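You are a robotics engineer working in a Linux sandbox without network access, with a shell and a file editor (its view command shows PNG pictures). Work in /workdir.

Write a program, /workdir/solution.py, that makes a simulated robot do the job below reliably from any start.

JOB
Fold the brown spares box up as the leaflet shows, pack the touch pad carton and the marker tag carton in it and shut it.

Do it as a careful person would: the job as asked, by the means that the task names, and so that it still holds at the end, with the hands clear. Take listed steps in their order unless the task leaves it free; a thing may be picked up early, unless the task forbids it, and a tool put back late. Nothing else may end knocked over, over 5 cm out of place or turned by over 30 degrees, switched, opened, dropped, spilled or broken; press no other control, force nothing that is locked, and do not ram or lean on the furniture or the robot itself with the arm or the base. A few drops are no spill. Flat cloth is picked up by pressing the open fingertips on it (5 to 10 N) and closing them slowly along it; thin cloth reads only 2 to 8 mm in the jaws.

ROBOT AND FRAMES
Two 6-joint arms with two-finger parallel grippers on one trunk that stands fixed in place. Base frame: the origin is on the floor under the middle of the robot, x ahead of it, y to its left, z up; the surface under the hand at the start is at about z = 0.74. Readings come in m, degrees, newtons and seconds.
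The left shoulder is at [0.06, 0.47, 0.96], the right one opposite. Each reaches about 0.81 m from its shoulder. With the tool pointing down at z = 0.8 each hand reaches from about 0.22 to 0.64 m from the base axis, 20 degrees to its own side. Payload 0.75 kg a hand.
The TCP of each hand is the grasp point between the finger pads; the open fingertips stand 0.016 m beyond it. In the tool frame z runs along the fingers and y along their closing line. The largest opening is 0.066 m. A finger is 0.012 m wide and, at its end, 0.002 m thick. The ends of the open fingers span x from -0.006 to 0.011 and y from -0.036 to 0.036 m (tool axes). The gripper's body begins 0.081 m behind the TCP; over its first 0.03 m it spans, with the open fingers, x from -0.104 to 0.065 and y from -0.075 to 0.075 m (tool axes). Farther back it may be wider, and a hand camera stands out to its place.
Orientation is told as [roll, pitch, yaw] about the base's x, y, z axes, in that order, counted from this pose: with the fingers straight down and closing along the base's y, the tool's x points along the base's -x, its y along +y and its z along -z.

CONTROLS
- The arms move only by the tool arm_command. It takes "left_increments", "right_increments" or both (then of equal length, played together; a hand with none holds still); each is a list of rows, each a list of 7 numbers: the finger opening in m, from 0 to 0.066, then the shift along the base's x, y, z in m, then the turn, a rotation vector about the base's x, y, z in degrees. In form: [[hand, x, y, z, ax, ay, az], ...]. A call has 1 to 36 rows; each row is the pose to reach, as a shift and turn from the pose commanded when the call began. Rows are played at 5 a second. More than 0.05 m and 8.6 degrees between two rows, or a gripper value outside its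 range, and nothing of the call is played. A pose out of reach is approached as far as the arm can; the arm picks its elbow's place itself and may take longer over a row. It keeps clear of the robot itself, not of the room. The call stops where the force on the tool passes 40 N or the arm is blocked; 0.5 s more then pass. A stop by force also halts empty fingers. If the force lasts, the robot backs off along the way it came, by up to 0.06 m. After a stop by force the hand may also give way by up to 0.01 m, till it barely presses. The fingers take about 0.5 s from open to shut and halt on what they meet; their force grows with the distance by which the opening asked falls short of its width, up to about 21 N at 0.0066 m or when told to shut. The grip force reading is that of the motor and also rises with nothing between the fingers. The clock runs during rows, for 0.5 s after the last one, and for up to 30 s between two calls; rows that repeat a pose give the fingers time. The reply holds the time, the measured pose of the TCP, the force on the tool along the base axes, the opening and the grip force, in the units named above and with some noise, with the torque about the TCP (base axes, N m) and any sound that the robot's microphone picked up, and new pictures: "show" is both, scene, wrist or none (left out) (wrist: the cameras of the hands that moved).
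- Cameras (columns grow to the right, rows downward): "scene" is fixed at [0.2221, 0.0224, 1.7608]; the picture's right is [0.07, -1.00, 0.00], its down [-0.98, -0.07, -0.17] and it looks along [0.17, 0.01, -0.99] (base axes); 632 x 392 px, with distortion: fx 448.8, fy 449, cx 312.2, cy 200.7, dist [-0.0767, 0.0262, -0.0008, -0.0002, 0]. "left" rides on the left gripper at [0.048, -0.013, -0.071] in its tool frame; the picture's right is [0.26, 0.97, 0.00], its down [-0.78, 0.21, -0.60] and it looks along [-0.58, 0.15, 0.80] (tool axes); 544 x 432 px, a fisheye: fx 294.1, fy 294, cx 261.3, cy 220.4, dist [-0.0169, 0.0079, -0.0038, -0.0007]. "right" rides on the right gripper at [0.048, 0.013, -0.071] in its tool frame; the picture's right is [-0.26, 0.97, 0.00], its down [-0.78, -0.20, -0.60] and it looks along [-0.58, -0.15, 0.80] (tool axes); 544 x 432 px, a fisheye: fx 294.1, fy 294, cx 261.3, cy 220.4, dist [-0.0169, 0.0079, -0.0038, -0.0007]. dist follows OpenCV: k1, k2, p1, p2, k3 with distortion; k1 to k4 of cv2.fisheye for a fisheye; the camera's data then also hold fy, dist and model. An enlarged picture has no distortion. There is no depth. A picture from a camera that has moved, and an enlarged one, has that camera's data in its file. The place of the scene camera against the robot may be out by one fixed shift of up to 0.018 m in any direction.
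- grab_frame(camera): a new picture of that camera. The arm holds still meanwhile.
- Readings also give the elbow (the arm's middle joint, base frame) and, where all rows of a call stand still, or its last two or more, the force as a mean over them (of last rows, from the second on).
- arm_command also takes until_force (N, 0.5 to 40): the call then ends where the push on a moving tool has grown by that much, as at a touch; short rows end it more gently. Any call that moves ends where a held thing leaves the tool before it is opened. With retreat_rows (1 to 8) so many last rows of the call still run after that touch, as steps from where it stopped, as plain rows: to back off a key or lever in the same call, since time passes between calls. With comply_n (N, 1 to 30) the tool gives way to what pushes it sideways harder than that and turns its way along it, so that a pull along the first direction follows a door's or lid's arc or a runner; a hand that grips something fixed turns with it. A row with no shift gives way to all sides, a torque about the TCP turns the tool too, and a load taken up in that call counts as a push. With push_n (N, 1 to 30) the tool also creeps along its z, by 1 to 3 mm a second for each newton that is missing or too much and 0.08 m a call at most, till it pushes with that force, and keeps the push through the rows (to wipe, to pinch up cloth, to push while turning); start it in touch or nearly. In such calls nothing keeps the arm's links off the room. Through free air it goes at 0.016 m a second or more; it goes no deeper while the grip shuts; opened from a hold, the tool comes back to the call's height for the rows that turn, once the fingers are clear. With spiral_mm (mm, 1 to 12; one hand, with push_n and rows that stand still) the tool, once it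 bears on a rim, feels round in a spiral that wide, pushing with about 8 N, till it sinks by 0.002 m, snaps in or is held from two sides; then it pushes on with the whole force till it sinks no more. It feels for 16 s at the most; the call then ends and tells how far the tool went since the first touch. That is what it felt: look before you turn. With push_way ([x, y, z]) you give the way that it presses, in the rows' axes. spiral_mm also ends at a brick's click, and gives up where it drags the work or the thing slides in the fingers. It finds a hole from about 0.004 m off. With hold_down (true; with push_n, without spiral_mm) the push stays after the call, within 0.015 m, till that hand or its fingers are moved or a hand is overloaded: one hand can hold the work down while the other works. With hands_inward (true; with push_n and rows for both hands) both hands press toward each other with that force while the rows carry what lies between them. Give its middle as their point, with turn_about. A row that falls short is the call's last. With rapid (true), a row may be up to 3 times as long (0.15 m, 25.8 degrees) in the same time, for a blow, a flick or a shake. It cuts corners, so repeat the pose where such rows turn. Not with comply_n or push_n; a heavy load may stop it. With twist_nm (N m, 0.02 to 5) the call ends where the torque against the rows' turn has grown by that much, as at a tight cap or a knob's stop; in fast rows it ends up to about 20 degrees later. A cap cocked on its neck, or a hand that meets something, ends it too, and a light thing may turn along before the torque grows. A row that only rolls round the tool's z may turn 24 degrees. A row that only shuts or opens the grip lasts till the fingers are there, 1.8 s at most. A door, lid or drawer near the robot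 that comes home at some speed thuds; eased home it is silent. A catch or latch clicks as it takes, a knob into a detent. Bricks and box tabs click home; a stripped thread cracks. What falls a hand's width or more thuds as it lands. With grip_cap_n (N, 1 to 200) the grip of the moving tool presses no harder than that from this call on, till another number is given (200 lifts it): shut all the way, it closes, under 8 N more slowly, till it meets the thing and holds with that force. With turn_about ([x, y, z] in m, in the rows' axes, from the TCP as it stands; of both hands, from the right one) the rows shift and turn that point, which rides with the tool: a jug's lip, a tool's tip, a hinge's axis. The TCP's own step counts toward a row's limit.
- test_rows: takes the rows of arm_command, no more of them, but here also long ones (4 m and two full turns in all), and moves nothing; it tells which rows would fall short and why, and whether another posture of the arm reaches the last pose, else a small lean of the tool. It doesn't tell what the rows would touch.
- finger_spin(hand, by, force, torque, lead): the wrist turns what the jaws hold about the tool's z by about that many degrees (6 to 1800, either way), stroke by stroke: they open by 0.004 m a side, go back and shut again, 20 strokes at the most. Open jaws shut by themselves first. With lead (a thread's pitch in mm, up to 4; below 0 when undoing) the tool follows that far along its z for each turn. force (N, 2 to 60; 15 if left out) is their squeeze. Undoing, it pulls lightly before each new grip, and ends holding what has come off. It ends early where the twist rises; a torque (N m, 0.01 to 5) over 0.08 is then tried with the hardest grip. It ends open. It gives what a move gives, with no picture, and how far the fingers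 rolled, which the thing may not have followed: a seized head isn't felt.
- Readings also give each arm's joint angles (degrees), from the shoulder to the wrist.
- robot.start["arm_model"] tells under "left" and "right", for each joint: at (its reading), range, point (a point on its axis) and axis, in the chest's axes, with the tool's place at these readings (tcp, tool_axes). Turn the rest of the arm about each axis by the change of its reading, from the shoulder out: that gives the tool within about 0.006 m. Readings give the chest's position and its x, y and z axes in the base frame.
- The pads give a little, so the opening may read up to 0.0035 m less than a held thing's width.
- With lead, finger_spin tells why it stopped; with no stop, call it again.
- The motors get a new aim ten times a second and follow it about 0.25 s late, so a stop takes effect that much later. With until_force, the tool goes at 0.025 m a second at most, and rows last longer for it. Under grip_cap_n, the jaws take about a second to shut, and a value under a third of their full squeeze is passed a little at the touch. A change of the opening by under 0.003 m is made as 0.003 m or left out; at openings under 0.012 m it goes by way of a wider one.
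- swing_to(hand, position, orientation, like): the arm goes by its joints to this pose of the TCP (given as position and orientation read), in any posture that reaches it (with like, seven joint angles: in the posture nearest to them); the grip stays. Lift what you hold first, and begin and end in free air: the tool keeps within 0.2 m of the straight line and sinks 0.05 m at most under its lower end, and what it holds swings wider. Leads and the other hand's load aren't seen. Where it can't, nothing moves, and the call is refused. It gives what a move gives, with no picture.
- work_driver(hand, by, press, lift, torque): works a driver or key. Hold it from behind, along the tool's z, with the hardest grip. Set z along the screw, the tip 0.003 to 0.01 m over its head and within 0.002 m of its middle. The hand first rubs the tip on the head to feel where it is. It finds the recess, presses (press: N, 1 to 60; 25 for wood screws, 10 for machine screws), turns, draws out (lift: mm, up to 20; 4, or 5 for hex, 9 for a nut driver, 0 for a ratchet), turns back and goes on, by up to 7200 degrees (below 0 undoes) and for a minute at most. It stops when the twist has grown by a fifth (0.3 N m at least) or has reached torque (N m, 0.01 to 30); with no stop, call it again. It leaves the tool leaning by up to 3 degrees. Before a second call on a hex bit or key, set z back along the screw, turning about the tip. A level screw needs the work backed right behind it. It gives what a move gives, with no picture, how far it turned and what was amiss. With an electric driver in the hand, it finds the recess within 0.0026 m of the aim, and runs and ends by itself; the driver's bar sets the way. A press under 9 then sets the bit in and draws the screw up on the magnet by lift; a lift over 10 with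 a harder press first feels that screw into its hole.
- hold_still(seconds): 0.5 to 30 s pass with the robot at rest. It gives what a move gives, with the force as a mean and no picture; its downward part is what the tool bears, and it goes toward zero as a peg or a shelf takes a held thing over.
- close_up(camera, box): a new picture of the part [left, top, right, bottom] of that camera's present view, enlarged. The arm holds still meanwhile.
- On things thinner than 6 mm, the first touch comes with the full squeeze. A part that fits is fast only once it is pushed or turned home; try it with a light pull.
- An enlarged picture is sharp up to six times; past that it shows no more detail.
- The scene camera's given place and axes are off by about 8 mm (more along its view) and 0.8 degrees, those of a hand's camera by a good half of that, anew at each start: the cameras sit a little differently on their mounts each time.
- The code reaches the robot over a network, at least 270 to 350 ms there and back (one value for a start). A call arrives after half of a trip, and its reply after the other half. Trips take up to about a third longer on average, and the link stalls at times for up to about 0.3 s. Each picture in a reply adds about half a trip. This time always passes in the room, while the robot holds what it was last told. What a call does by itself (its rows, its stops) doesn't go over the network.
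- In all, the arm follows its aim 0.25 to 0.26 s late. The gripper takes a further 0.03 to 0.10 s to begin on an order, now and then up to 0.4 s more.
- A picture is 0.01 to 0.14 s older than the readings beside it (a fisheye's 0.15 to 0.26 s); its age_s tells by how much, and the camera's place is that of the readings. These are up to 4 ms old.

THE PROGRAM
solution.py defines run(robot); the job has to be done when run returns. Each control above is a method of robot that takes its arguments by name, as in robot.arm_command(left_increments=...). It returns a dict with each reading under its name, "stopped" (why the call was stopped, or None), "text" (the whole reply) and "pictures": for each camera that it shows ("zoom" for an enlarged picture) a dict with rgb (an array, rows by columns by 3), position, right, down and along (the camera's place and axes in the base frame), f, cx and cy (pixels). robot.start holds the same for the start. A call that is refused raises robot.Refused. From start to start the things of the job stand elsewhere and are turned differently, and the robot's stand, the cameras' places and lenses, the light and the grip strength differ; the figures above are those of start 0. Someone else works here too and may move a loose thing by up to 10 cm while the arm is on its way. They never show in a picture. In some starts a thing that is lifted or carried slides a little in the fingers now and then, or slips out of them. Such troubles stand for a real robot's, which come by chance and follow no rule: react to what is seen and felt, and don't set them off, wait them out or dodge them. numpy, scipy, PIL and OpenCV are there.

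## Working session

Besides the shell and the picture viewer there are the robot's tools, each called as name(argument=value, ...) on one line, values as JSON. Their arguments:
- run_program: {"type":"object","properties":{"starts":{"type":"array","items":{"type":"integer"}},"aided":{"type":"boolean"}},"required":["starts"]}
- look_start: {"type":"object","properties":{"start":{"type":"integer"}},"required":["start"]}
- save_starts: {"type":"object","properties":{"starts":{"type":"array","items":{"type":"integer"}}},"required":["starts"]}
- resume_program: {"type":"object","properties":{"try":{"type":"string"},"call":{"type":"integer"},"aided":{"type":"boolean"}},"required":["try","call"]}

Start 0 reads:
time: 0.0
left_position: [0.2721, 0.0954, 1.0561]
left_orientation: [0.6, 0.5, -0.3]
left_contact_force: [0.1, -0.2, 0.5]
left_moment: [0.04, -0.02, -0.02]
left_opening: 0.066
left_grip_force: 0.0
left_joint angles: [60.4, 14.7, 0.0, 71.3, 0.2, 94.8, 60.1]
left_elbow: [0.1261, 0.3529, 1.235]
right_position: [0.3732, -0.1848, 0.9809]
right_orientation: [-0.6, 0.7, 0.2]
right_contact_force: [0.3, -1.1, -0.5]
right_moment: [0.02, -0.02, 0.0]
right_opening: 0.066
right_grip_force: 0.1
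right_joint angles: [42.3, 14.3, 0.0, 86.3, 0.1, 80.3, 42.0]
right_elbow: [0.158, -0.3811, 1.2359]
chest position: [0.0002, -0.0001, 0.9601]
chest axes: [[1.0, -0.0004, 0.0], [0.0004, 1.0, 0.0], [0.0, 0.0, 1.0]]
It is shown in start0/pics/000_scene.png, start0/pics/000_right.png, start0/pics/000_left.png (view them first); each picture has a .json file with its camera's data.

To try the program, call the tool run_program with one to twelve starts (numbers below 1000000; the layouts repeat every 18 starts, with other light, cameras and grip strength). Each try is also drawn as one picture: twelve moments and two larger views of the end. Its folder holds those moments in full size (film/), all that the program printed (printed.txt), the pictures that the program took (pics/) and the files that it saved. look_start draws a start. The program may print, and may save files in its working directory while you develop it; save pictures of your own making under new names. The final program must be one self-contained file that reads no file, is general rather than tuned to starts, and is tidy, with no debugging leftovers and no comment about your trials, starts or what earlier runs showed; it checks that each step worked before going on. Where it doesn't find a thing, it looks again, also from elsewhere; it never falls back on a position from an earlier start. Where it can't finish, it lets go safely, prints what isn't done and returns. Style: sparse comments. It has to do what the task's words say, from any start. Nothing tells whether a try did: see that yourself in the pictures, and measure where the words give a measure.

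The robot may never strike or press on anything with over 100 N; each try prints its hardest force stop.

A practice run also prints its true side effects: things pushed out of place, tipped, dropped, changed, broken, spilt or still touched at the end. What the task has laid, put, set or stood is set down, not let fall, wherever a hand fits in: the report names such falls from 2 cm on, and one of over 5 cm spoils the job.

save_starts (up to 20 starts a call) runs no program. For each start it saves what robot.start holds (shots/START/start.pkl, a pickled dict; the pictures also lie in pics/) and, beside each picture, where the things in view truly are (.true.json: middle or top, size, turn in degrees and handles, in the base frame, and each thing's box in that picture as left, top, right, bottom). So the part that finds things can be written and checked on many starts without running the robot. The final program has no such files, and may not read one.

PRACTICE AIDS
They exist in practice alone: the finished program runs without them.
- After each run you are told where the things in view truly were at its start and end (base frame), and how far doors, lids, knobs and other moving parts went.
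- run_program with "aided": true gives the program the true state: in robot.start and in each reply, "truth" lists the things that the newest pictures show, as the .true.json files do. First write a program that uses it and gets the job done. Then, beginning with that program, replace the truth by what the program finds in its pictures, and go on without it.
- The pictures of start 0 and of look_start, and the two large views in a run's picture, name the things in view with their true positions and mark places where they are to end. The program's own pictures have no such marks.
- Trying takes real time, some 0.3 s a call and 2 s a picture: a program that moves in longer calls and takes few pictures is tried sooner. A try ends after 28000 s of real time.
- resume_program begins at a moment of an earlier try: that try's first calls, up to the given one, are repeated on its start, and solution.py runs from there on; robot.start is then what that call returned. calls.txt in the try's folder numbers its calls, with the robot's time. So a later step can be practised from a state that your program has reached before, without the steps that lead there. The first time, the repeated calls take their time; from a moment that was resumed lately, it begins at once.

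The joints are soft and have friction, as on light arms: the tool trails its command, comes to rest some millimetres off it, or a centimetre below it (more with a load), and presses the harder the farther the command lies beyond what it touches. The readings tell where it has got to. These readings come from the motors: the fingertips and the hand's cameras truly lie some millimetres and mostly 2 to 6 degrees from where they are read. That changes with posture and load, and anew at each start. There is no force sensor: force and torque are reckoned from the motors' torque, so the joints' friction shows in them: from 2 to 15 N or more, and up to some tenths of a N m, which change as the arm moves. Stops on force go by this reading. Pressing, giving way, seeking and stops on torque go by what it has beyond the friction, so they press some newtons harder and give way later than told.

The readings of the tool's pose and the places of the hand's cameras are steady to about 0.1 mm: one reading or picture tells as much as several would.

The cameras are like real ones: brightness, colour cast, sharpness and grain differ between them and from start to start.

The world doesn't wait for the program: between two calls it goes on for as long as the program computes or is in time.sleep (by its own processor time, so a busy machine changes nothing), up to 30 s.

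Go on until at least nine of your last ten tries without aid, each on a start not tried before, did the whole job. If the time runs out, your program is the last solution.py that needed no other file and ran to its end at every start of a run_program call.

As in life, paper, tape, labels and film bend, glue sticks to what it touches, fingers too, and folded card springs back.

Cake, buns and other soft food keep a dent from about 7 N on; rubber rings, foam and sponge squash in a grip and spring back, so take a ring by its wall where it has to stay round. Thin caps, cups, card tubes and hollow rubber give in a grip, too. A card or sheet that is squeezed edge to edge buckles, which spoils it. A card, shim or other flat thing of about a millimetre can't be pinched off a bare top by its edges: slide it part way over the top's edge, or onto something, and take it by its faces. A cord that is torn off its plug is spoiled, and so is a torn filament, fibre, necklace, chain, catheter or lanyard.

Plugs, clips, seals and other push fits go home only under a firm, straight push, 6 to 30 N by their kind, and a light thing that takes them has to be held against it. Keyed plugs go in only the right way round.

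```bash
cd /workdir; ls -laR . | head -50; cat start0/pics/*.json; nproc; free -g; python3 -c "import cv2, numpy, scipy; print(cv2.__version__, numpy.__version__, scipy.__version__)"
```

```text
.:
total 16
drwxr-xr-x  4 agent agent 4096 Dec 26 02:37 .
drwxr-xr-x 22 root  root  4096 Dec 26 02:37 ..
drwxr-xr-x  2 agent agent 4096 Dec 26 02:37 pics
drwxr-xr-x  3 agent agent 4096 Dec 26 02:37 start0

./pics:
total 8
drwxr-xr-x 2 agent agent 4096 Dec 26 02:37 .
drwxr-xr-x 4 agent agent 4096 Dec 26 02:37 ..

./start0:
total 12
drwxr-xr-x 3 agent agent 4096 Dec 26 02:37 .
drwxr-xr-x 4 agent agent 4096 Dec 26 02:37 ..
drwxr-xr-x 2 agent agent 4096 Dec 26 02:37 pics

./start0/pics:
total 1020
drwxr-xr-x 2 agent agent   4096 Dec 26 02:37 .
drwxr-xr-x 3 agent agent   4096 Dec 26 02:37 ..
-rw-r--r-- 1 agent agent    273 Jan  1  1970 000_left.json
-rw-r--r-- 1 agent agent 300318 Jan  1  1970 000_left.png
-rw-r--r-- 1 agent agent    279 Jan  1  1970 000_right.json
-rw-r--r-- 1 agent agent 318335 Jan  1  1970 000_right.png
-rw-r--r-- 1 agent agent    278 Jan  1  1970 000_scene.json
-rw-r--r-- 1 agent agent 397563 Jan  1  1970 000_scene.png
{"position": [0.225, 0.0824, 1.1267], "right": [-0.252, 0.9676, 0.0123], "down": [0.7814, 0.196, 0.5925], "along": [0.5709, 0.1589, -0.8055], "f": 294.1, "cx": 261.3, "cy": 220.4, "fy": 294.0, "dist": [-0.0169, 0.0079, -0.0038, -0.0007], "model": "fisheye", "age_s": 0.175}{"position": [0.3268, -0.1718, 1.0521], "right": [0.2509, 0.9679, -0.0134], "down": [0.7837, -0.1949, 0.5898], "along": [0.5683, -0.1584, -0.8075], "f": 294.1, "cx": 261.3, "cy": 220.4, "fy": 294.0, "dist": [-0.0169, 0.0079, -0.0038, -0.0007], "model": "fisheye", "age_s": 0.259}{"position": [0.2221, 0.0224, 1.7608], "right": [0.0743, -0.9972, 0.0], "down": [-0.9833, -0.0732, -0.1663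], "along": [0.1659, 0.0124, -0.9861], "f": 448.8, "cx": 312.2, "cy": 200.7, "fy": 449.0, "dist": [-0.0767, 0.0262, -0.0008, -0.0002, 0], "model": "radial", "age_s": 0.054}2
               total        used        free      shared  buff/cache   available
Mem:               3           0           3           0           0           3
Swap:              0           0           0
4.12.0 2.3.5 1.16.1
```

View /workdir/start0/pics/000_scene.png

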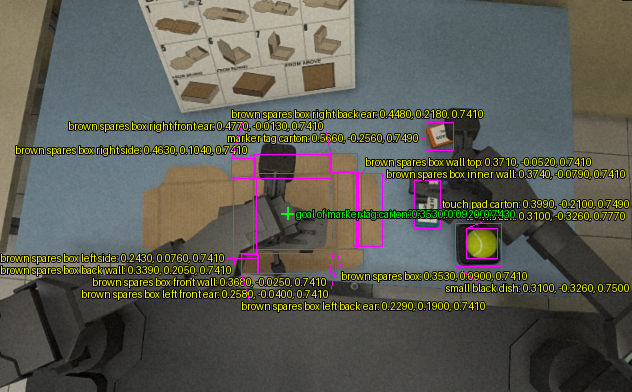

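View /workdir/start0/pics/000_right.png

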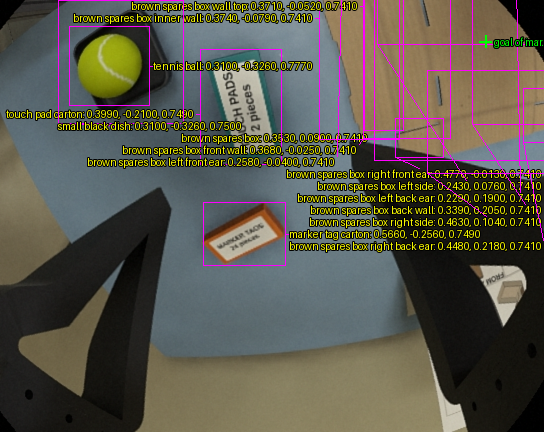

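View /workdir/start0/pics/000_left.png

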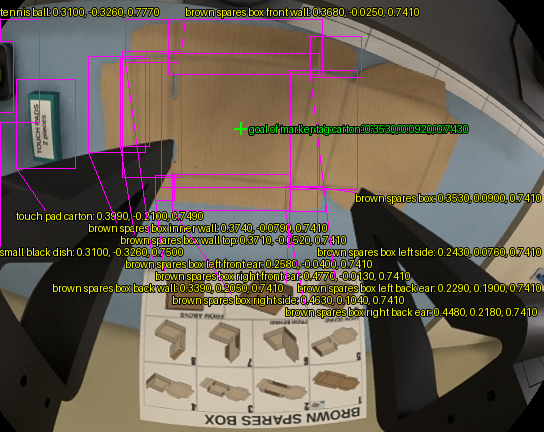

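save_starts(starts=[0,1,2,3,4,5,6,7,8,9,10,11,12,13,14,15,16,17])

```text
shots/0: start.pkl, pics/000_scene.true.json, pics/000_right.true.json, pics/000_left.true.json
shots/1: start.pkl, pics/000_scene.true.json, pics/000_right.true.json, pics/000_left.true.json
shots/2: start.pkl, pics/000_scene.true.json, pics/000_right.true.json, pics/000_left.true.json
shots/3: start.pkl, pics/000_scene.true.json, pics/000_right.true.json, pics/000_left.true.json
shots/4: start.pkl, pics/000_scene.true.json, pics/000_right.true.json, pics/000_left.true.json
shots/5: start.pkl, pics/000_scene.true.json, pics/000_right.true.json, pics/000_left.true.json
shots/6: start.pkl, pics/000_scene.true.json, pics/000_right.true.json, pics/000_left.true.json
shots/7: start.pkl, pics/000_scene.true.json, pics/000_right.true.json, pics/000_left.true.json
shots/8: start.pkl, pics/000_scene.true.json, pics/000_right.true.json, pics/000_left.true.json
shots/9: start.pkl, pics/000_scene.true.json, pics/000_right.true.json, pics/000_left.true.json
shots/10: start.pkl, pics/000_scene.true.json, pics/000_right.true.json, pics/000_left.true.json
shots/11: start.pkl, pics/000_scene.true.json, pics/000_right.true.json, pics/000_left.true.json
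shots/12: start.pkl, pics/000_scene.true.json, pics/000_right.true.json, pics/000_left.true.json
shots/13: start.pkl, pics/000_scene.true.json, pics/000_right.true.json, pics/000_left.true.json
shots/14: start.pkl, pics/000_scene.true.json, pics/000_right.true.json, pics/000_left.true.json
shots/15: start.pkl, pics/000_scene.true.json, pics/000_right.true.json, pics/000_left.true.json
shots/16: start.pkl, pics/000_scene.true.json, pics/000_right.true.json, pics/000_left.true.json
shots/17: start.pkl, pics/000_scene.true.json, pics/000_right.true.json, pics/000_left.true.json
```

```bash
cd /workdir; ls shots/0 shots/0/pics; cat shots/0/pics/000_scene.true.json; python3 -c "
import pickle,pprint
d=pickle.load(open('shots/0/start.pkl','rb'))
for k,v in d.items():
    if k=='pictures':
        for kk,vv in v.items(): print(kk,{a:(b if a!='rgb' else b.shape) for a,b in vv.items()})
    else: print(k); pprint.pprint(v,width=200)
"
```

```text
shots/0:
pics
start.pkl

shots/0/pics:
000_left.json
000_left.png
000_left.true.json
000_right.json
000_right.png
000_right.true.json
000_scene.json
000_scene.png
000_scene.true.json
{"time_s": 0.0, "things": [{"name": "brown spares box", "centre": [0.353, 0.09, 0.741], "size": [0.173, 0.183, 0.003], "yaw": 7.0, "tilt": 0, "foot_top_z": [0.74, 0.743], "box": [253, 173, 337, 253]}, {"name": "touch pad carton", "centre": [0.399, -0.21, 0.749], "size": [0.052, 0.115, 0.019], "yaw": 90.0, "tilt": 0, "foot_top_z": [0.74, 0.759], "box": [414, 180, 440, 228]}, {"name": "brown spares box inside", "top": [0.353, 0.092, 0.743], "size": [0.146, 0.146], "yaw": 7.0}, {"name": "marker tag carton", "centre": [0.566, -0.256, 0.749], "size": [0.05, 0.1, 0.018], "yaw": 21.0, "tilt": 0, "foot_top_z": [0.74, 0.758], "box": [425, 122, 453, 150]}, {"name":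 "tennis ball", "centre": [0.31, -0.326, 0.777], "size": [0.066, 0.066, 0.066], "yaw": -84.0, "tilt": 0, "foot_top_z": [0.744, 0.81], "box": [466, 228, 497, 258]}, {"name": "brown spares box inner wall", "centre": [0.374, -0.079, 0.741], "handles": [[0.376, -0.094, 0.741]], "moves": "turns", "axis": [-0.99, -0.12, 0.0], "pivot": [0.371, -0.055, 0.741], "now": 0.0, "shut_open": [90.0, 0.0], "box": [356, 173, 382, 246]}, {"name": "brown spares box wall top", "centre": [0.371, -0.052, 0.741], "moves": "turns", "axis": [-0.99, -0.12, 0.0], "pivot": [0.371, -0.049, 0.741], "now": -0.0, "shut_open": [90.0, 0.0], "box": [353, 173, 361, 246]}, {"name": "small black dish", "centre": [0.31, -0.326, 0.75], "size": [0.095, 0.095, 0.02], "yaw": -84.0, "tilt": 0, "foot_top_z": [0.74, 0.76], "box": [455, 223, 501, 266]}, {"name": "brown spares box front wall", "centre": [0.368, -0.025, 0.741], "moves": "turns", "axis": [-0.99, -0.12, 0.0], "pivot": [0.365, -0.001, 0.741], "now": -0.0, "shut_open": [90.0, 0.0], "box": [333, 172, 358, 249]}, {"name": "brown spares box left front ear", "centre": [0.258, -0.04, 0.741], "handles": [[0.271, -0.062, 0.741]], "moves": "turns", "axis": [-0.99, -0.12, 0.0], "pivot": [0.254, -0.011, 0.741], "now": -0.0, "shut_open": [90.0, 0.0], "box": [335, 249, 363, 269]}, {"name": "brown spares box right front ear", "centre": [0.477, -0.013, 0.741], "handles": [[0.476, -0.036, 0.741]], "moves": "turns", "axis": [-0.99, -0.12, 0.0], "pivot": [0.475, 0.016, 0.741], "now": -0.0, "shut_open": [90.0, 0.0], "box": [330, 153, 357, 172]}, {"name": "brown spares box left side", "centre": [0.243, 0.076, 0.741], "moves": "turns", "axis": [-0.12, 0.99, 0.0], "pivot": [0.267, 0.079, 0.741], "now": 0.0, "shut_open": [90.0, 0.0], "box": [257, 249, 337, 273]}, {"name": "brown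 spares box left back ear", "centre": [0.229, 0.19, 0.741], "handles": [[0.236, 0.212, 0.741]], "moves": "turns", "axis": [0.99, 0.12, 0.0], "pivot": [0.232, 0.164, 0.741], "now": 0.0, "shut_open": [90.0, 0.0], "box": [241, 254, 258, 273]}, {"name": "brown spares box back wall", "centre": [0.339, 0.205, 0.741], "moves": "turns", "axis": [0.99, 0.12, 0.0], "pivot": [0.342, 0.181, 0.741], "now": -0.0, "shut_open": [90.0, 0.0], "box": [233, 178, 256, 253]}, {"name": "brown spares box right side", "centre": [0.463, 0.104, 0.741], "moves": "turns", "axis": [0.12, -0.99, 0.0], "pivot": [0.439, 0.101, 0.741], "now": 0.0, "shut_open": [90.0, 0.0], "box": [254, 154, 331, 178]}, {"name": "brown spares box right back ear", "centre": [0.448, 0.218, 0.741], "handles": [[0.442, 0.238, 0.741]], "moves": "turns", "axis": [0.99, 0.12, 0.0], "pivot": [0.453, 0.191, 0.741], "now": 0.0, "shut_open": [90.0, 0.0], "box": [231, 158, 255, 178]}]}stopped
None
text
('time: 0.0\n'
 'left_position: [0.2721, 0.0954, 1.0561]\n'
 'left_orientation: [0.6, 0.5, -0.3]\n'
 'left_contact_force: [0.1, -0.2, 0.5]\n'
 'left_moment: [0.04, -0.02, -0.02]\n'
 'left_opening: 0.066\n'
 'left_grip_force: 0.0\n'
 'left_joint angles: [60.4, 14.7, 0.0, 71.3, 0.2, 94.8, 60.1]\n'
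 'left_elbow: [0.1261, 0.3529, 1.235]\n'
 'right_position: [0.3732, -0.1848, 0.9809]\n'
 'right_orientation: [-0.6, 0.7, 0.2]\n'
 'right_contact_force: [0.3, -1.1, -0.5]\n'
 'right_moment: [0.02, -0.02, 0.0]\n'
 'right_opening: 0.066\n'
 'right_grip_force: 0.1\n'
 'right_joint angles: [42.3, 14.3, 0.0, 86.3, 0.1, 80.3, 42.0]\n'
 'right_elbow: [0.158, -0.3811, 1.2359]\n'
 'chest position: [0.0002, -0.0001, 0.9601]\n'
 'chest axes: [[1.0, -0.0004, 0.0], [0.0004, 1.0, 0.0], [0.0, 0.0, 1.0]]')
time
0.0
left_position
[0.2721, 0.0954, 1.0561]
left_orientation
[0.6, 0.5, -0.3]
left_contact_force
[0.1, -0.2, 0.5]
left_moment
[0.04, -0.02, -0.02]
left_opening
0.066
left_grip_force
0.0
left_joint angles
[60.4, 14.7, 0.0, 71.3, 0.2, 94.8, 60.1]
left_elbow
[0.1261, 0.3529, 1.235]
right_position
[0.3732, -0.1848, 0.9809]
right_orientation
[-0.6, 0.7, 0.2]
right_contact_force
[0.3, -1.1, -0.5]
right_moment
[0.02, -0.02, 0.0]
right_opening
0.066
right_grip_force
0.1
right_joint angles
[42.3, 14.3, 0.0, 86.3, 0.1, 80.3, 42.0]
right_elbow
[0.158, -0.3811, 1.2359]
chest position
[0.0002, -0.0001, 0.9601]
chest axes
[[1.0, -0.0004, 0.0], [0.0004, 1.0, 0.0], [0.0, 0.0, 1.0]]
scene {'position': array([0.2221, 0.0224, 1.7608]), 'right': array([ 0.0743, -0.9972,  0.    ]), 'down': array([-0.9833, -0.0732, -0.1663]), 'along': array([ 0.1659,  0.0124, -0.9861]), 'f': 448.8, 'cx': 312.2, 'cy': 200.7, 'fy': 449.0, 'dist': array([-0.0767,  0.0262, -0.0008, -0.0002,  0.    ]), 'model': 'radial', 'age_s': 0.054, 'rgb': (392, 632, 3)}
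right {'position': array([ 0.3268, -0.1718,  1.0521]), 'right': array([ 0.2509,  0.9679, -0.0134]), 'down': array([ 0.7837, -0.1949,  0.5898]), 'along': array([ 0.5683, -0.1584, -0.8075]), 'f': 294.1, 'cx': 261.3, 'cy': 220.4, 'fy': 294.0, 'dist': array([-0.0169,  0.0079, -0.0038, -0.0007]), 'model': 'fisheye', 'age_s': 0.259, 'rgb': (432, 544, 3)}
left {'position': array([0.225 , 0.0824, 1.1267]), 'right': array([-0.252 ,  0.9676,  0.0123]), 'down': array([0.7814, 0.196 , 0.5925]), 'along': array([ 0.5709,  0.1589, -0.8055]), 'f': 294.1, 'cx': 261.3, 'cy': 220.4, 'fy': 294.0, 'dist': array([-0.0169,  0.0079, -0.0038, -0.0007]), 'model': 'fisheye', 'age_s': 0.175, 'rgb': (432, 544, 3)}
arm_model
{'left': {'at': [60.41, 14.74, 0.0, 71.28, 0.19, 94.81, 60.1],
          'axis': [[0.0, 0.0, -1.0], [0.8696, 0.4938, 0.0], [0.0, 0.0, 0.0], [0.8696, 0.4938, 0.0], [-0.4926, 0.8675, -0.0694], [0.8697, 0.4936, -0.0033], [0.01, -0.011, 0.9999]],
          'point': [[0.06, 0.47, -0.048], [0.06, 0.47, 0.0], [0.06, 0.47, 0.0], [0.1261, 0.3535, 0.275], [0.2247, 0.18, 0.2889], [0.2739, 0.0933, 0.2958], [0.2729, 0.0944, 0.1911]],
          'range': [[-175.0, 175.0], [-104.0, 70.0], [0.0, 0.0], [2.0, 178.0], [-175.0, 175.0], [-105.0, 126.0], [-175.0, 175.0]],
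          'slides': [False, False, False, False, False, False, False],
          'tcp': [0.272, 0.0955, 0.0961],
          'tool_axes': [[-0.9999, 0.0047, 0.0092], [0.0048, 0.9999, 0.0109], [-0.0092, 0.011, -0.9999]]},
 'right': {'at': [42.29, 14.35, 0.0, 86.26, 0.07, 80.35, 41.96],
           'axis': [[0.0, 0.0, 1.0], [-0.6729, 0.7397, 0.0], [0.0, 0.0, 0.0], [-0.6729, 0.7397, 0.0], [0.7271, 0.6614, -0.1841], [-0.6727, 0.7399, 0.0013], [-0.0132, -0.0103, -0.9999]],
           'point': [[0.06, -0.47, -0.0481], [0.06, -0.47, 0.0], [0.06, -0.47, 0.0], [0.1577, -0.3812, 0.2759], [0.3031, -0.2489, 0.2391], [0.3758, -0.1827, 0.2206], [0.3744, -0.1838, 0.1159]],
           'range': [[-175.0, 175.0], [-104.0, 70.0], [0.0, 0.0], [2.0, 178.0], [-175.0, 175.0], [-105.0, 126.0], [-175.0, 175.0]],
           'slides': [False, False, False, False, False, False, False],
           'tcp': [0.3732, -0.1848, 0.0209],
           'tool_axes': [[-0.9999, -0.0047, 0.0124], [-0.0048, 0.9999, -0.0102], [-0.0124, -0.0103, -0.9999]]}}
```

```bash
cd /workdir; mkdir -p v; python3 -c "
import cv2,numpy as np
ims=[cv2.imread(f'shots/{i}/pics/000_scene.png') for i in range(18)]
for k in range(3):
    a=ims[6*k:6*k+6]
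    cv2.imwrite(f'v/m{k}.png',np.vstack([np.hstack(a[0:2]),np.hstack(a[2:4]),np.hstack(a[4:6])]))
"
```

```text
(no output)
```

View /workdir/v/m0.png

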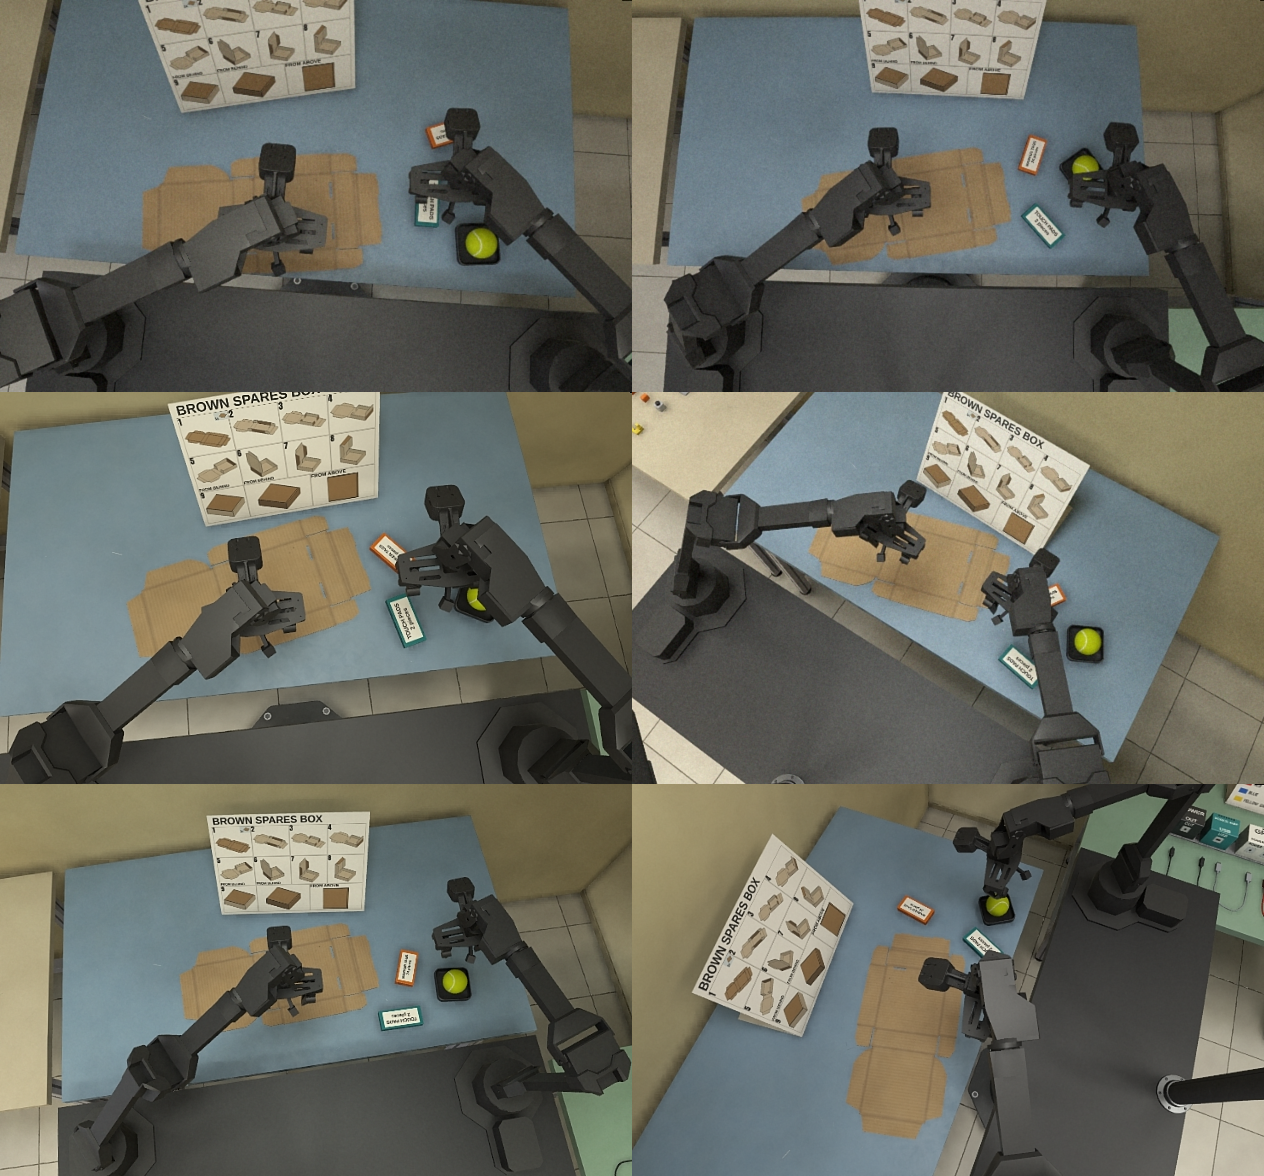

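View /workdir/v/m1.png

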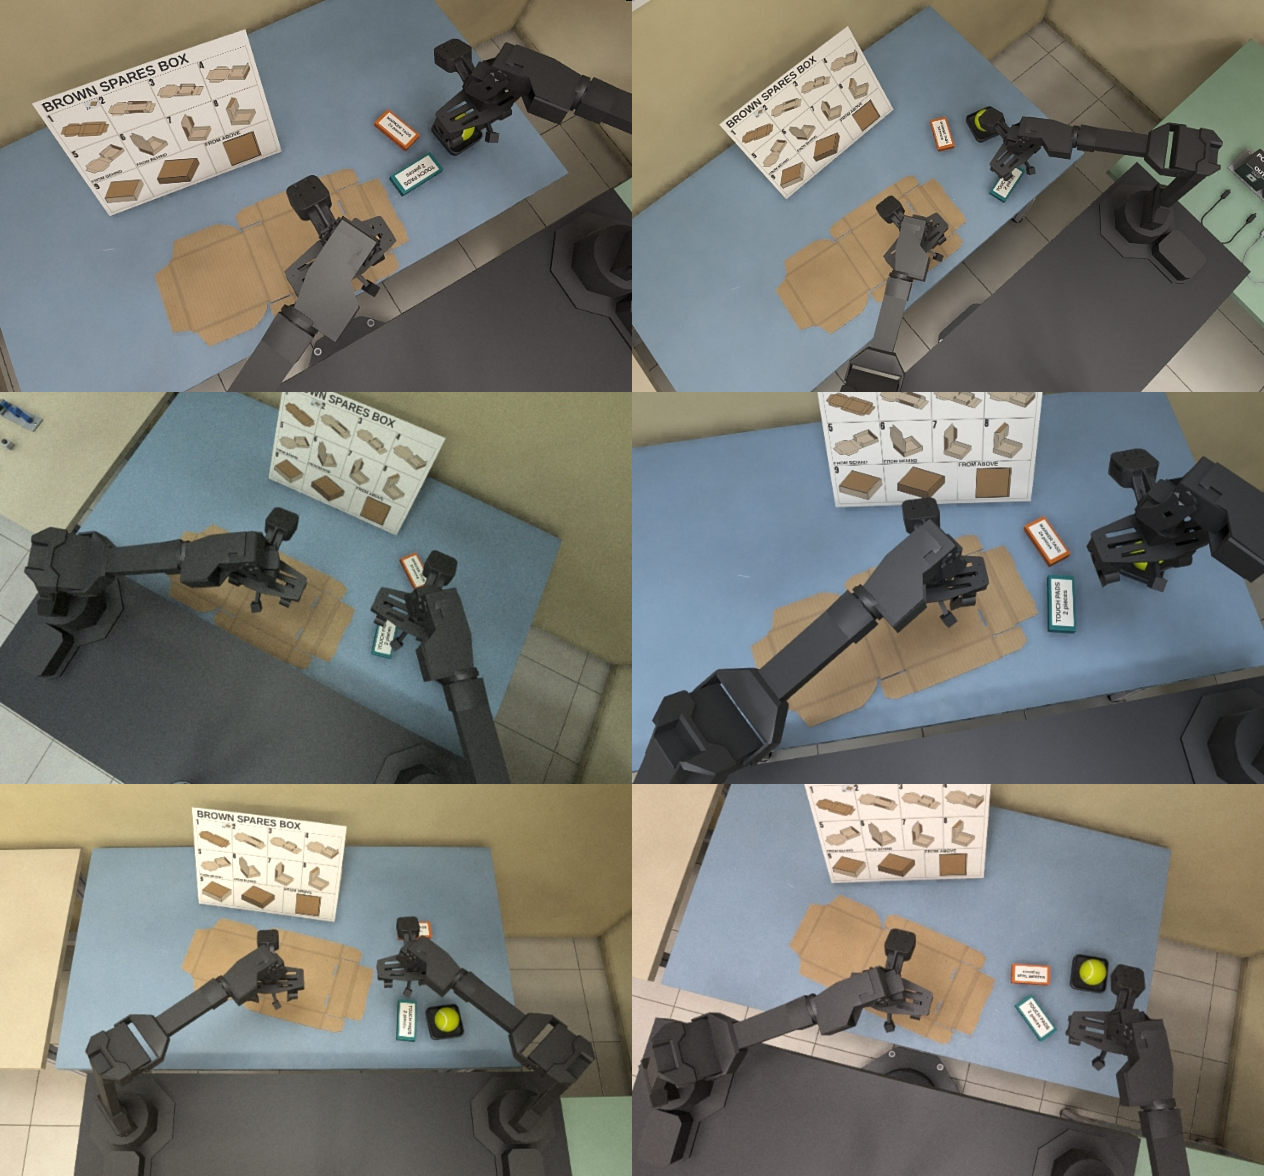

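View /workdir/v/m2.png

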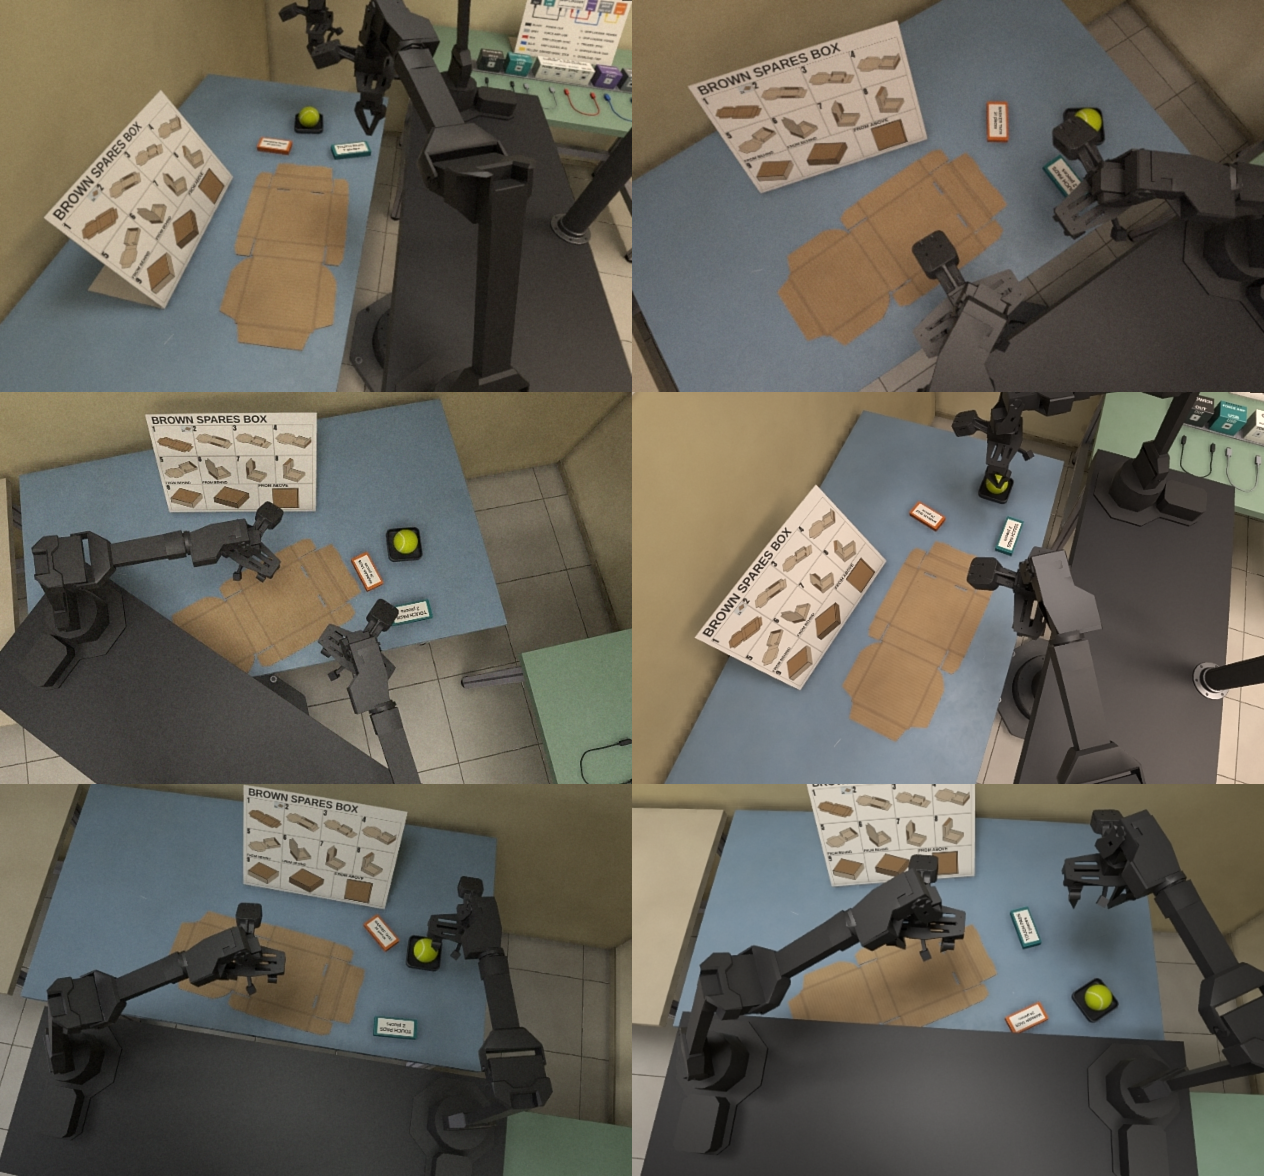

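```bash
cd /workdir; python3 -c "
import json,pickle,numpy as np
for i in range(18):
    T={}
    for c in ['scene','left','right']:
        for t in json.load(open(f'shots/{i}/pics/000_{c}.true.json'))['things']: T[t['name']]=t
    d=pickle.load(open(f'shots/{i}/start.pkl','rb'))
    print(i,d['left_position'],d['right_position'],d['pictures']['scene']['position'],d['pictures']['scene']['f'],d['pictures']['scene']['rgb'].shape, d['chest position'])
    for n,t in T.items():
        if 'size' in t and 'inside' not in n: print('   ',n,t.get('centre'),t['size'],t['yaw'])
    if i==5: print([n for n in T])
"
```

```text
0 [0.2721, 0.0954, 1.0561] [0.3732, -0.1848, 0.9809] [0.2221 0.0224 1.7608] 448.8 (392, 632, 3) [0.0002, -0.0001, 0.9601]
    brown spares box [0.353, 0.09, 0.741] [0.173, 0.183, 0.003] 7.0
    touch pad carton [0.399, -0.21, 0.749] [0.052, 0.115, 0.019] 90.0
    marker tag carton [0.566, -0.256, 0.749] [0.05, 0.1, 0.018] 21.0
    tennis ball [0.31, -0.326, 0.777] [0.066, 0.066, 0.066] -84.0
    small black dish [0.31, -0.326, 0.75] [0.095, 0.095, 0.02] -84.0
1 [0.3501, 0.036, 1.0256] [0.3756, -0.3467, 1.019] [ 0.2801 -0.0557  1.7579] 381.1 (392, 632, 3) [0.0002, -0.0001, 0.96]
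    brown spares box [0.391, -0.032, 0.741] [0.173, 0.183, 0.003] 10.0
    touch pad carton [0.334, -0.319, 0.749] [0.052, 0.115, 0.019] 132.0
    marker tag carton [0.524, -0.292, 0.749] [0.05, 0.1, 0.018] -108.0
    tennis ball [0.486, -0.426, 0.777] [0.066, 0.066, 0.066] -54.0
    small black dish [0.486, -0.426, 0.75] [0.095, 0.095, 0.02] -54.0
2 [0.3513, 0.0248, 1.0086] [0.3781, -0.2705, 1.0527] [ 0.2085 -0.0331  1.7397] 456.8 (392, 632, 3) [0.0, 0.0, 0.96]
    brown spares box [0.493, -0.015, 0.741] [0.173, 0.183, 0.003] 12.0
    touch pad carton [0.372, -0.286, 0.749] [0.052, 0.115, 0.019] -77.0
    marker tag carton [0.53, -0.281, 0.749] [0.05, 0.1, 0.018] -49.0
    tennis ball [0.404, -0.461, 0.777] [0.066, 0.066, 0.066] -119.0
    small black dish [0.404, -0.461, 0.75] [0.095, 0.095, 0.02] -119.0
3 [0.3456, 0.0689, 1.0085] [0.3551, -0.2193, 1.0114] [ 0.0102 -0.2612  2.0245] 495.2 (392, 632, 3) [0.0002, -0.0, 0.9601]
    brown spares box [0.466, 0.038, 0.741] [0.173, 0.183, 0.003] 15.0
    touch pad carton [0.341, -0.302, 0.749] [0.052, 0.115, 0.019] -11.0
    marker tag carton [0.533, -0.267, 0.749] [0.05, 0.1, 0.018] -124.0
    tennis ball [0.479, -0.414, 0.777] [0.066, 0.066, 0.066] -64.0
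4 [0.2887, 0.0045, 1.0589] [0.3559, -0.388, 1.0414] [-0.0247 -0.0064  2.0477] 495.2 (392, 632, 3) [0.0001, -0.0001, 0.96]
    brown spares box [0.466, -0.054, 0.741] [0.173, 0.183, 0.003] 3.0
    touch pad carton [0.294, -0.288, 0.749] [0.052, 0.115, 0.019] -1.0
    marker tag carton [0.435, -0.336, 0.749] [0.05, 0.1, 0.018] -111.0
    tennis ball [0.367, -0.452, 0.777] [0.066, 0.066, 0.066] -96.0
    small black dish [0.367, -0.452, 0.75] [0.095, 0.095, 0.02] -96.0
5 [0.286, 0.0371, 1.0474] [0.3458, -0.2898, 0.9773] [0.2763 0.2453 1.7353] 377.1 (392, 632, 3) [0.0001, 0.0002, 0.9601]
    brown spares box [0.474, -0.013, 0.741] [0.173, 0.183, 0.003] 14.0
    touch pad carton [0.345, -0.232, 0.749] [0.052, 0.115, 0.019] -115.0
    marker tag carton [0.57, -0.271, 0.749] [0.05, 0.1, 0.018] -100.0
    tennis ball [0.348, -0.36, 0.777] [0.066, 0.066, 0.066] -57.0
    small black dish [0.348, -0.36, 0.75] [0.095, 0.095, 0.02] -57.0
['brown spares box', 'touch pad carton', 'brown spares box inside', 'marker tag carton', 'tennis ball', 'small black dish', 'brown spares box left front ear', 'brown spares box inner wall', 'brown spares box left back ear', 'brown spares box wall top', 'brown spares box front wall', 'brown spares box left side', 'brown spares box left lid wing', 'brown spares box back wall', 'brown spares box lid', 'brown spares box right front ear']
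6 [0.2864, 0.0329, 1.0381] [0.3922, -0.2949, 1.0047] [0.2055 0.1316 1.7291] 452.7 (392, 632, 3) [0.0, 0.0001, 0.9599]
    brown spares box [0.402, 0.001, 0.741] [0.173, 0.183, 0.003] -6.0
    touch pad carton [0.426, -0.28, 0.749] [0.052, 0.115, 0.019] 4.0
    marker tag carton [0.544, -0.3, 0.749] [0.05, 0.1, 0.018] 107.0
    tennis ball [0.47, -0.424, 0.777] [0.066, 0.066, 0.066] -85.0
    small black dish [0.47, -0.424, 0.75] [0.095, 0.095, 0.02] -85.0
7 [0.3499, 0.0381, 0.98] [0.3709, -0.2741, 0.9827] [0.1539 0.1794 2.112 ] 495.2 (392, 632, 3) [0.0, -0.0, 0.9601]
    brown spares box [0.479, 0.037, 0.741] [0.173, 0.183, 0.003] -5.0
    touch pad carton [0.389, -0.313, 0.749] [0.052, 0.115, 0.019] -165.0
    marker tag carton [0.63, -0.271, 0.749] [0.05, 0.1, 0.018] 64.0
    tennis ball [0.569, -0.391, 0.777] [0.066, 0.066, 0.066] -105.0
    small black dish [0.569, -0.391, 0.75] [0.095, 0.095, 0.02] -105.0
8 [0.2872, 0.0205, 1.049] [0.3395, -0.2434, 1.0436] [ 0.1843 -0.1397  1.7207] 362.0 (392, 632, 3) [0.0, -0.0001, 0.9599]
    brown spares box [0.314, 0.04, 0.741] [0.173, 0.183, 0.003] 1.0
    touch pad carton [0.368, -0.255, 0.749] [0.052, 0.115, 0.019] -76.0
    marker tag carton [0.571, -0.255, 0.749] [0.05, 0.1, 0.018] 141.0
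    tennis ball [0.37, -0.425, 0.777] [0.066, 0.066, 0.066] -100.0
    small black dish [0.37, -0.425, 0.75] [0.095, 0.095, 0.02] -100.0
9 [0.3514, 0.0082, 0.9659] [0.3284, -0.2585, 1.0531] [0.1128 0.034  1.6636] 491.9 (392, 632, 3) [0.0001, 0.0, 0.96]
    brown spares box [0.418, -0.004, 0.741] [0.173, 0.183, 0.003] 13.0
    touch pad carton [0.392, -0.257, 0.749] [0.052, 0.115, 0.019] -103.0
    marker tag carton [0.531, -0.261, 0.749] [0.05, 0.1, 0.018] 109.0
10 [0.3327, 0.1158, 0.9822] [0.3673, -0.1962, 0.9806] [-0.0263  0.0272  2.0919] 495.2 (392, 632, 3) [0.0001, 0.0, 0.9601]
    brown spares box [0.469, 0.052, 0.741] [0.173, 0.183, 0.003] -16.0
    touch pad carton [0.338, -0.239, 0.749] [0.052, 0.115, 0.019] 84.0
    marker tag carton [0.617, -0.281, 0.749] [0.05, 0.1, 0.018] -177.0
    tennis ball [0.333, -0.346, 0.777] [0.066, 0.066, 0.066] -83.0
    small black dish [0.333, -0.346, 0.75] [0.095, 0.095, 0.02] -83.0
11 [0.3515, 0.0185, 0.9974] [0.3654, -0.3713, 1.0341] [ 0.2778 -0.0874  1.7982] 398.4 (392, 632, 3) [0.0, 0.0001, 0.96]
    brown spares box [0.439, 0.011, 0.741] [0.173, 0.183, 0.003] -11.0
    touch pad carton [0.407, -0.317, 0.749] [0.052, 0.115, 0.019] 138.0
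    marker tag carton [0.516, -0.28, 0.749] [0.05, 0.1, 0.018] 10.0
    tennis ball [0.555, -0.433, 0.777] [0.066, 0.066, 0.066] -86.0
    small black dish [0.555, -0.433, 0.75] [0.095, 0.095, 0.02] -86.0
12 [0.286, 0.0393, 1.0734] [0.4644, -0.3576, 0.9921] [0.2774 0.6393 1.4835] 374.9 (392, 632, 3) [0.0001, 0.0001, 0.9599]
    brown spares box [0.441, 0.029, 0.741] [0.173, 0.183, 0.003] 6.0
    touch pad carton [0.342, -0.258, 0.749] [0.052, 0.115, 0.019] 114.0
    marker tag carton [0.575, -0.221, 0.749] [0.05, 0.1, 0.018] 92.0
    tennis ball [0.499, -0.36, 0.777] [0.066, 0.066, 0.066] -78.0
    small black dish [0.499, -0.36, 0.75] [0.095, 0.095, 0.02] -78.0
13 [0.2778, 0.0783, 1.0657] [0.3064, -0.1764, 1.0676] [0.2859 0.0907 1.7384] 432.3 (392, 632, 3) [0.0002, -0.0, 0.96]
    brown spares box [0.488, 0.042, 0.741] [0.173, 0.183, 0.003] 3.0
    touch pad carton [0.387, -0.303, 0.749] [0.052, 0.115, 0.019] -89.0
    marker tag carton [0.598, -0.253, 0.749] [0.05, 0.1, 0.018] 56.0
    tennis ball [0.471, -0.422, 0.777] [0.066, 0.066, 0.066] -122.0
    small black dish [0.471, -0.422, 0.75] [0.095, 0.095, 0.02] -122.0
14 [0.3848, 0.1608, 0.9815] [0.3209, -0.1468, 1.0534] [ 0.1819 -0.1245  2.0842] 495.2 (392, 632, 3) [-0.0, 0.0002, 0.9601]
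    brown spares box [0.397, 0.082, 0.741] [0.173, 0.183, 0.003] 64.0
    touch pad carton [0.555, -0.218, 0.749] [0.052, 0.115, 0.019] 45.0
    marker tag carton [0.589, -0.059, 0.749] [0.05, 0.1, 0.018] -31.0
15 [0.2842, 0.048, 1.0616] [0.4183, -0.2654, 1.0219] [0.3413 0.3106 1.717 ] 373.2 (392, 632, 3) [-0.0001, 0.0001, 0.96]
    brown spares box [0.498, 0.008, 0.741] [0.173, 0.183, 0.003] -6.0
    touch pad carton [0.356, -0.273, 0.749] [0.052, 0.115, 0.019] -3.0
    marker tag carton [0.608, -0.26, 0.749] [0.05, 0.1, 0.018] -107.0
    tennis ball [0.439, -0.425, 0.777] [0.066, 0.066, 0.066] -92.0
    small black dish [0.439, -0.425, 0.75] [0.095, 0.095, 0.02] -92.0
16 [0.2854, 0.0425, 1.0617] [0.4294, -0.3839, 1.0241] [ 0.0165 -0.1435  2.0796] 495.2 (392, 632, 3) [-0.0001, -0.0002, 0.9599]
    brown spares box [0.383, -0.012, 0.741] [0.173, 0.183, 0.003] -8.0
    touch pad carton [0.285, -0.315, 0.749] [0.052, 0.115, 0.019] 4.0
    marker tag carton [0.551, -0.244, 0.749] [0.05, 0.1, 0.018] 136.0
    tennis ball [0.509, -0.37, 0.777] [0.066, 0.066, 0.066] -90.0
    small black dish [0.509, -0.37, 0.75] [0.095, 0.095, 0.02] -90.0
17 [0.2882, 0.0142, 1.0604] [0.3883, -0.3106, 1.0761] [-0.0022 -0.0507  1.7419] 392.7 (392, 632, 3) [-0.0001, -0.0001, 0.9599]
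    brown spares box [0.339, 0.039, 0.741] [0.173, 0.183, 0.003] 26.0
    touch pad carton [0.492, -0.244, 0.749] [0.052, 0.115, 0.019] -71.0
    marker tag carton [0.233, -0.246, 0.749] [0.05, 0.1, 0.018] 28.0
    tennis ball [0.292, -0.426, 0.777] [0.066, 0.066, 0.066] -55.0
    small black dish [0.292, -0.426, 0.75] [0.095, 0.095, 0.02] -55.0
```

```bash
cd /workdir; cat > solution.py <<'EOF'
import json, numpy as np
def run(robot):
    r = robot.start
    print(json.dumps(r.get('truth')))
    rows=[[0.066,0,0.04*k,0,0,0,0] for k in range(1,9)]
    rr=[[0.066,0,-0.015*k,0,0,0,0] for k in range(1,9)]
    r=robot.arm_command(left_increments=rows,right_increments=rr,show='both')
    print(r['text'])
    print(json.dumps(r.get('truth')))
    for b in ([30,20,290,220],[30,70,130,160],[90,50,190,140],[160,30,260,120],[60,130,160,220],[120,100,220,190],[180,80,280,170],[150,160,420,350],[280,160,420,290],[150,210,290,350]):
        r=robot.close_up(camera='scene',box=b)
        print(r['text'], {k:(v if k!='rgb' else v.shape) for k,v in r['pictures']['zoom'].items()})
EOF
```

```text
(no output)
```

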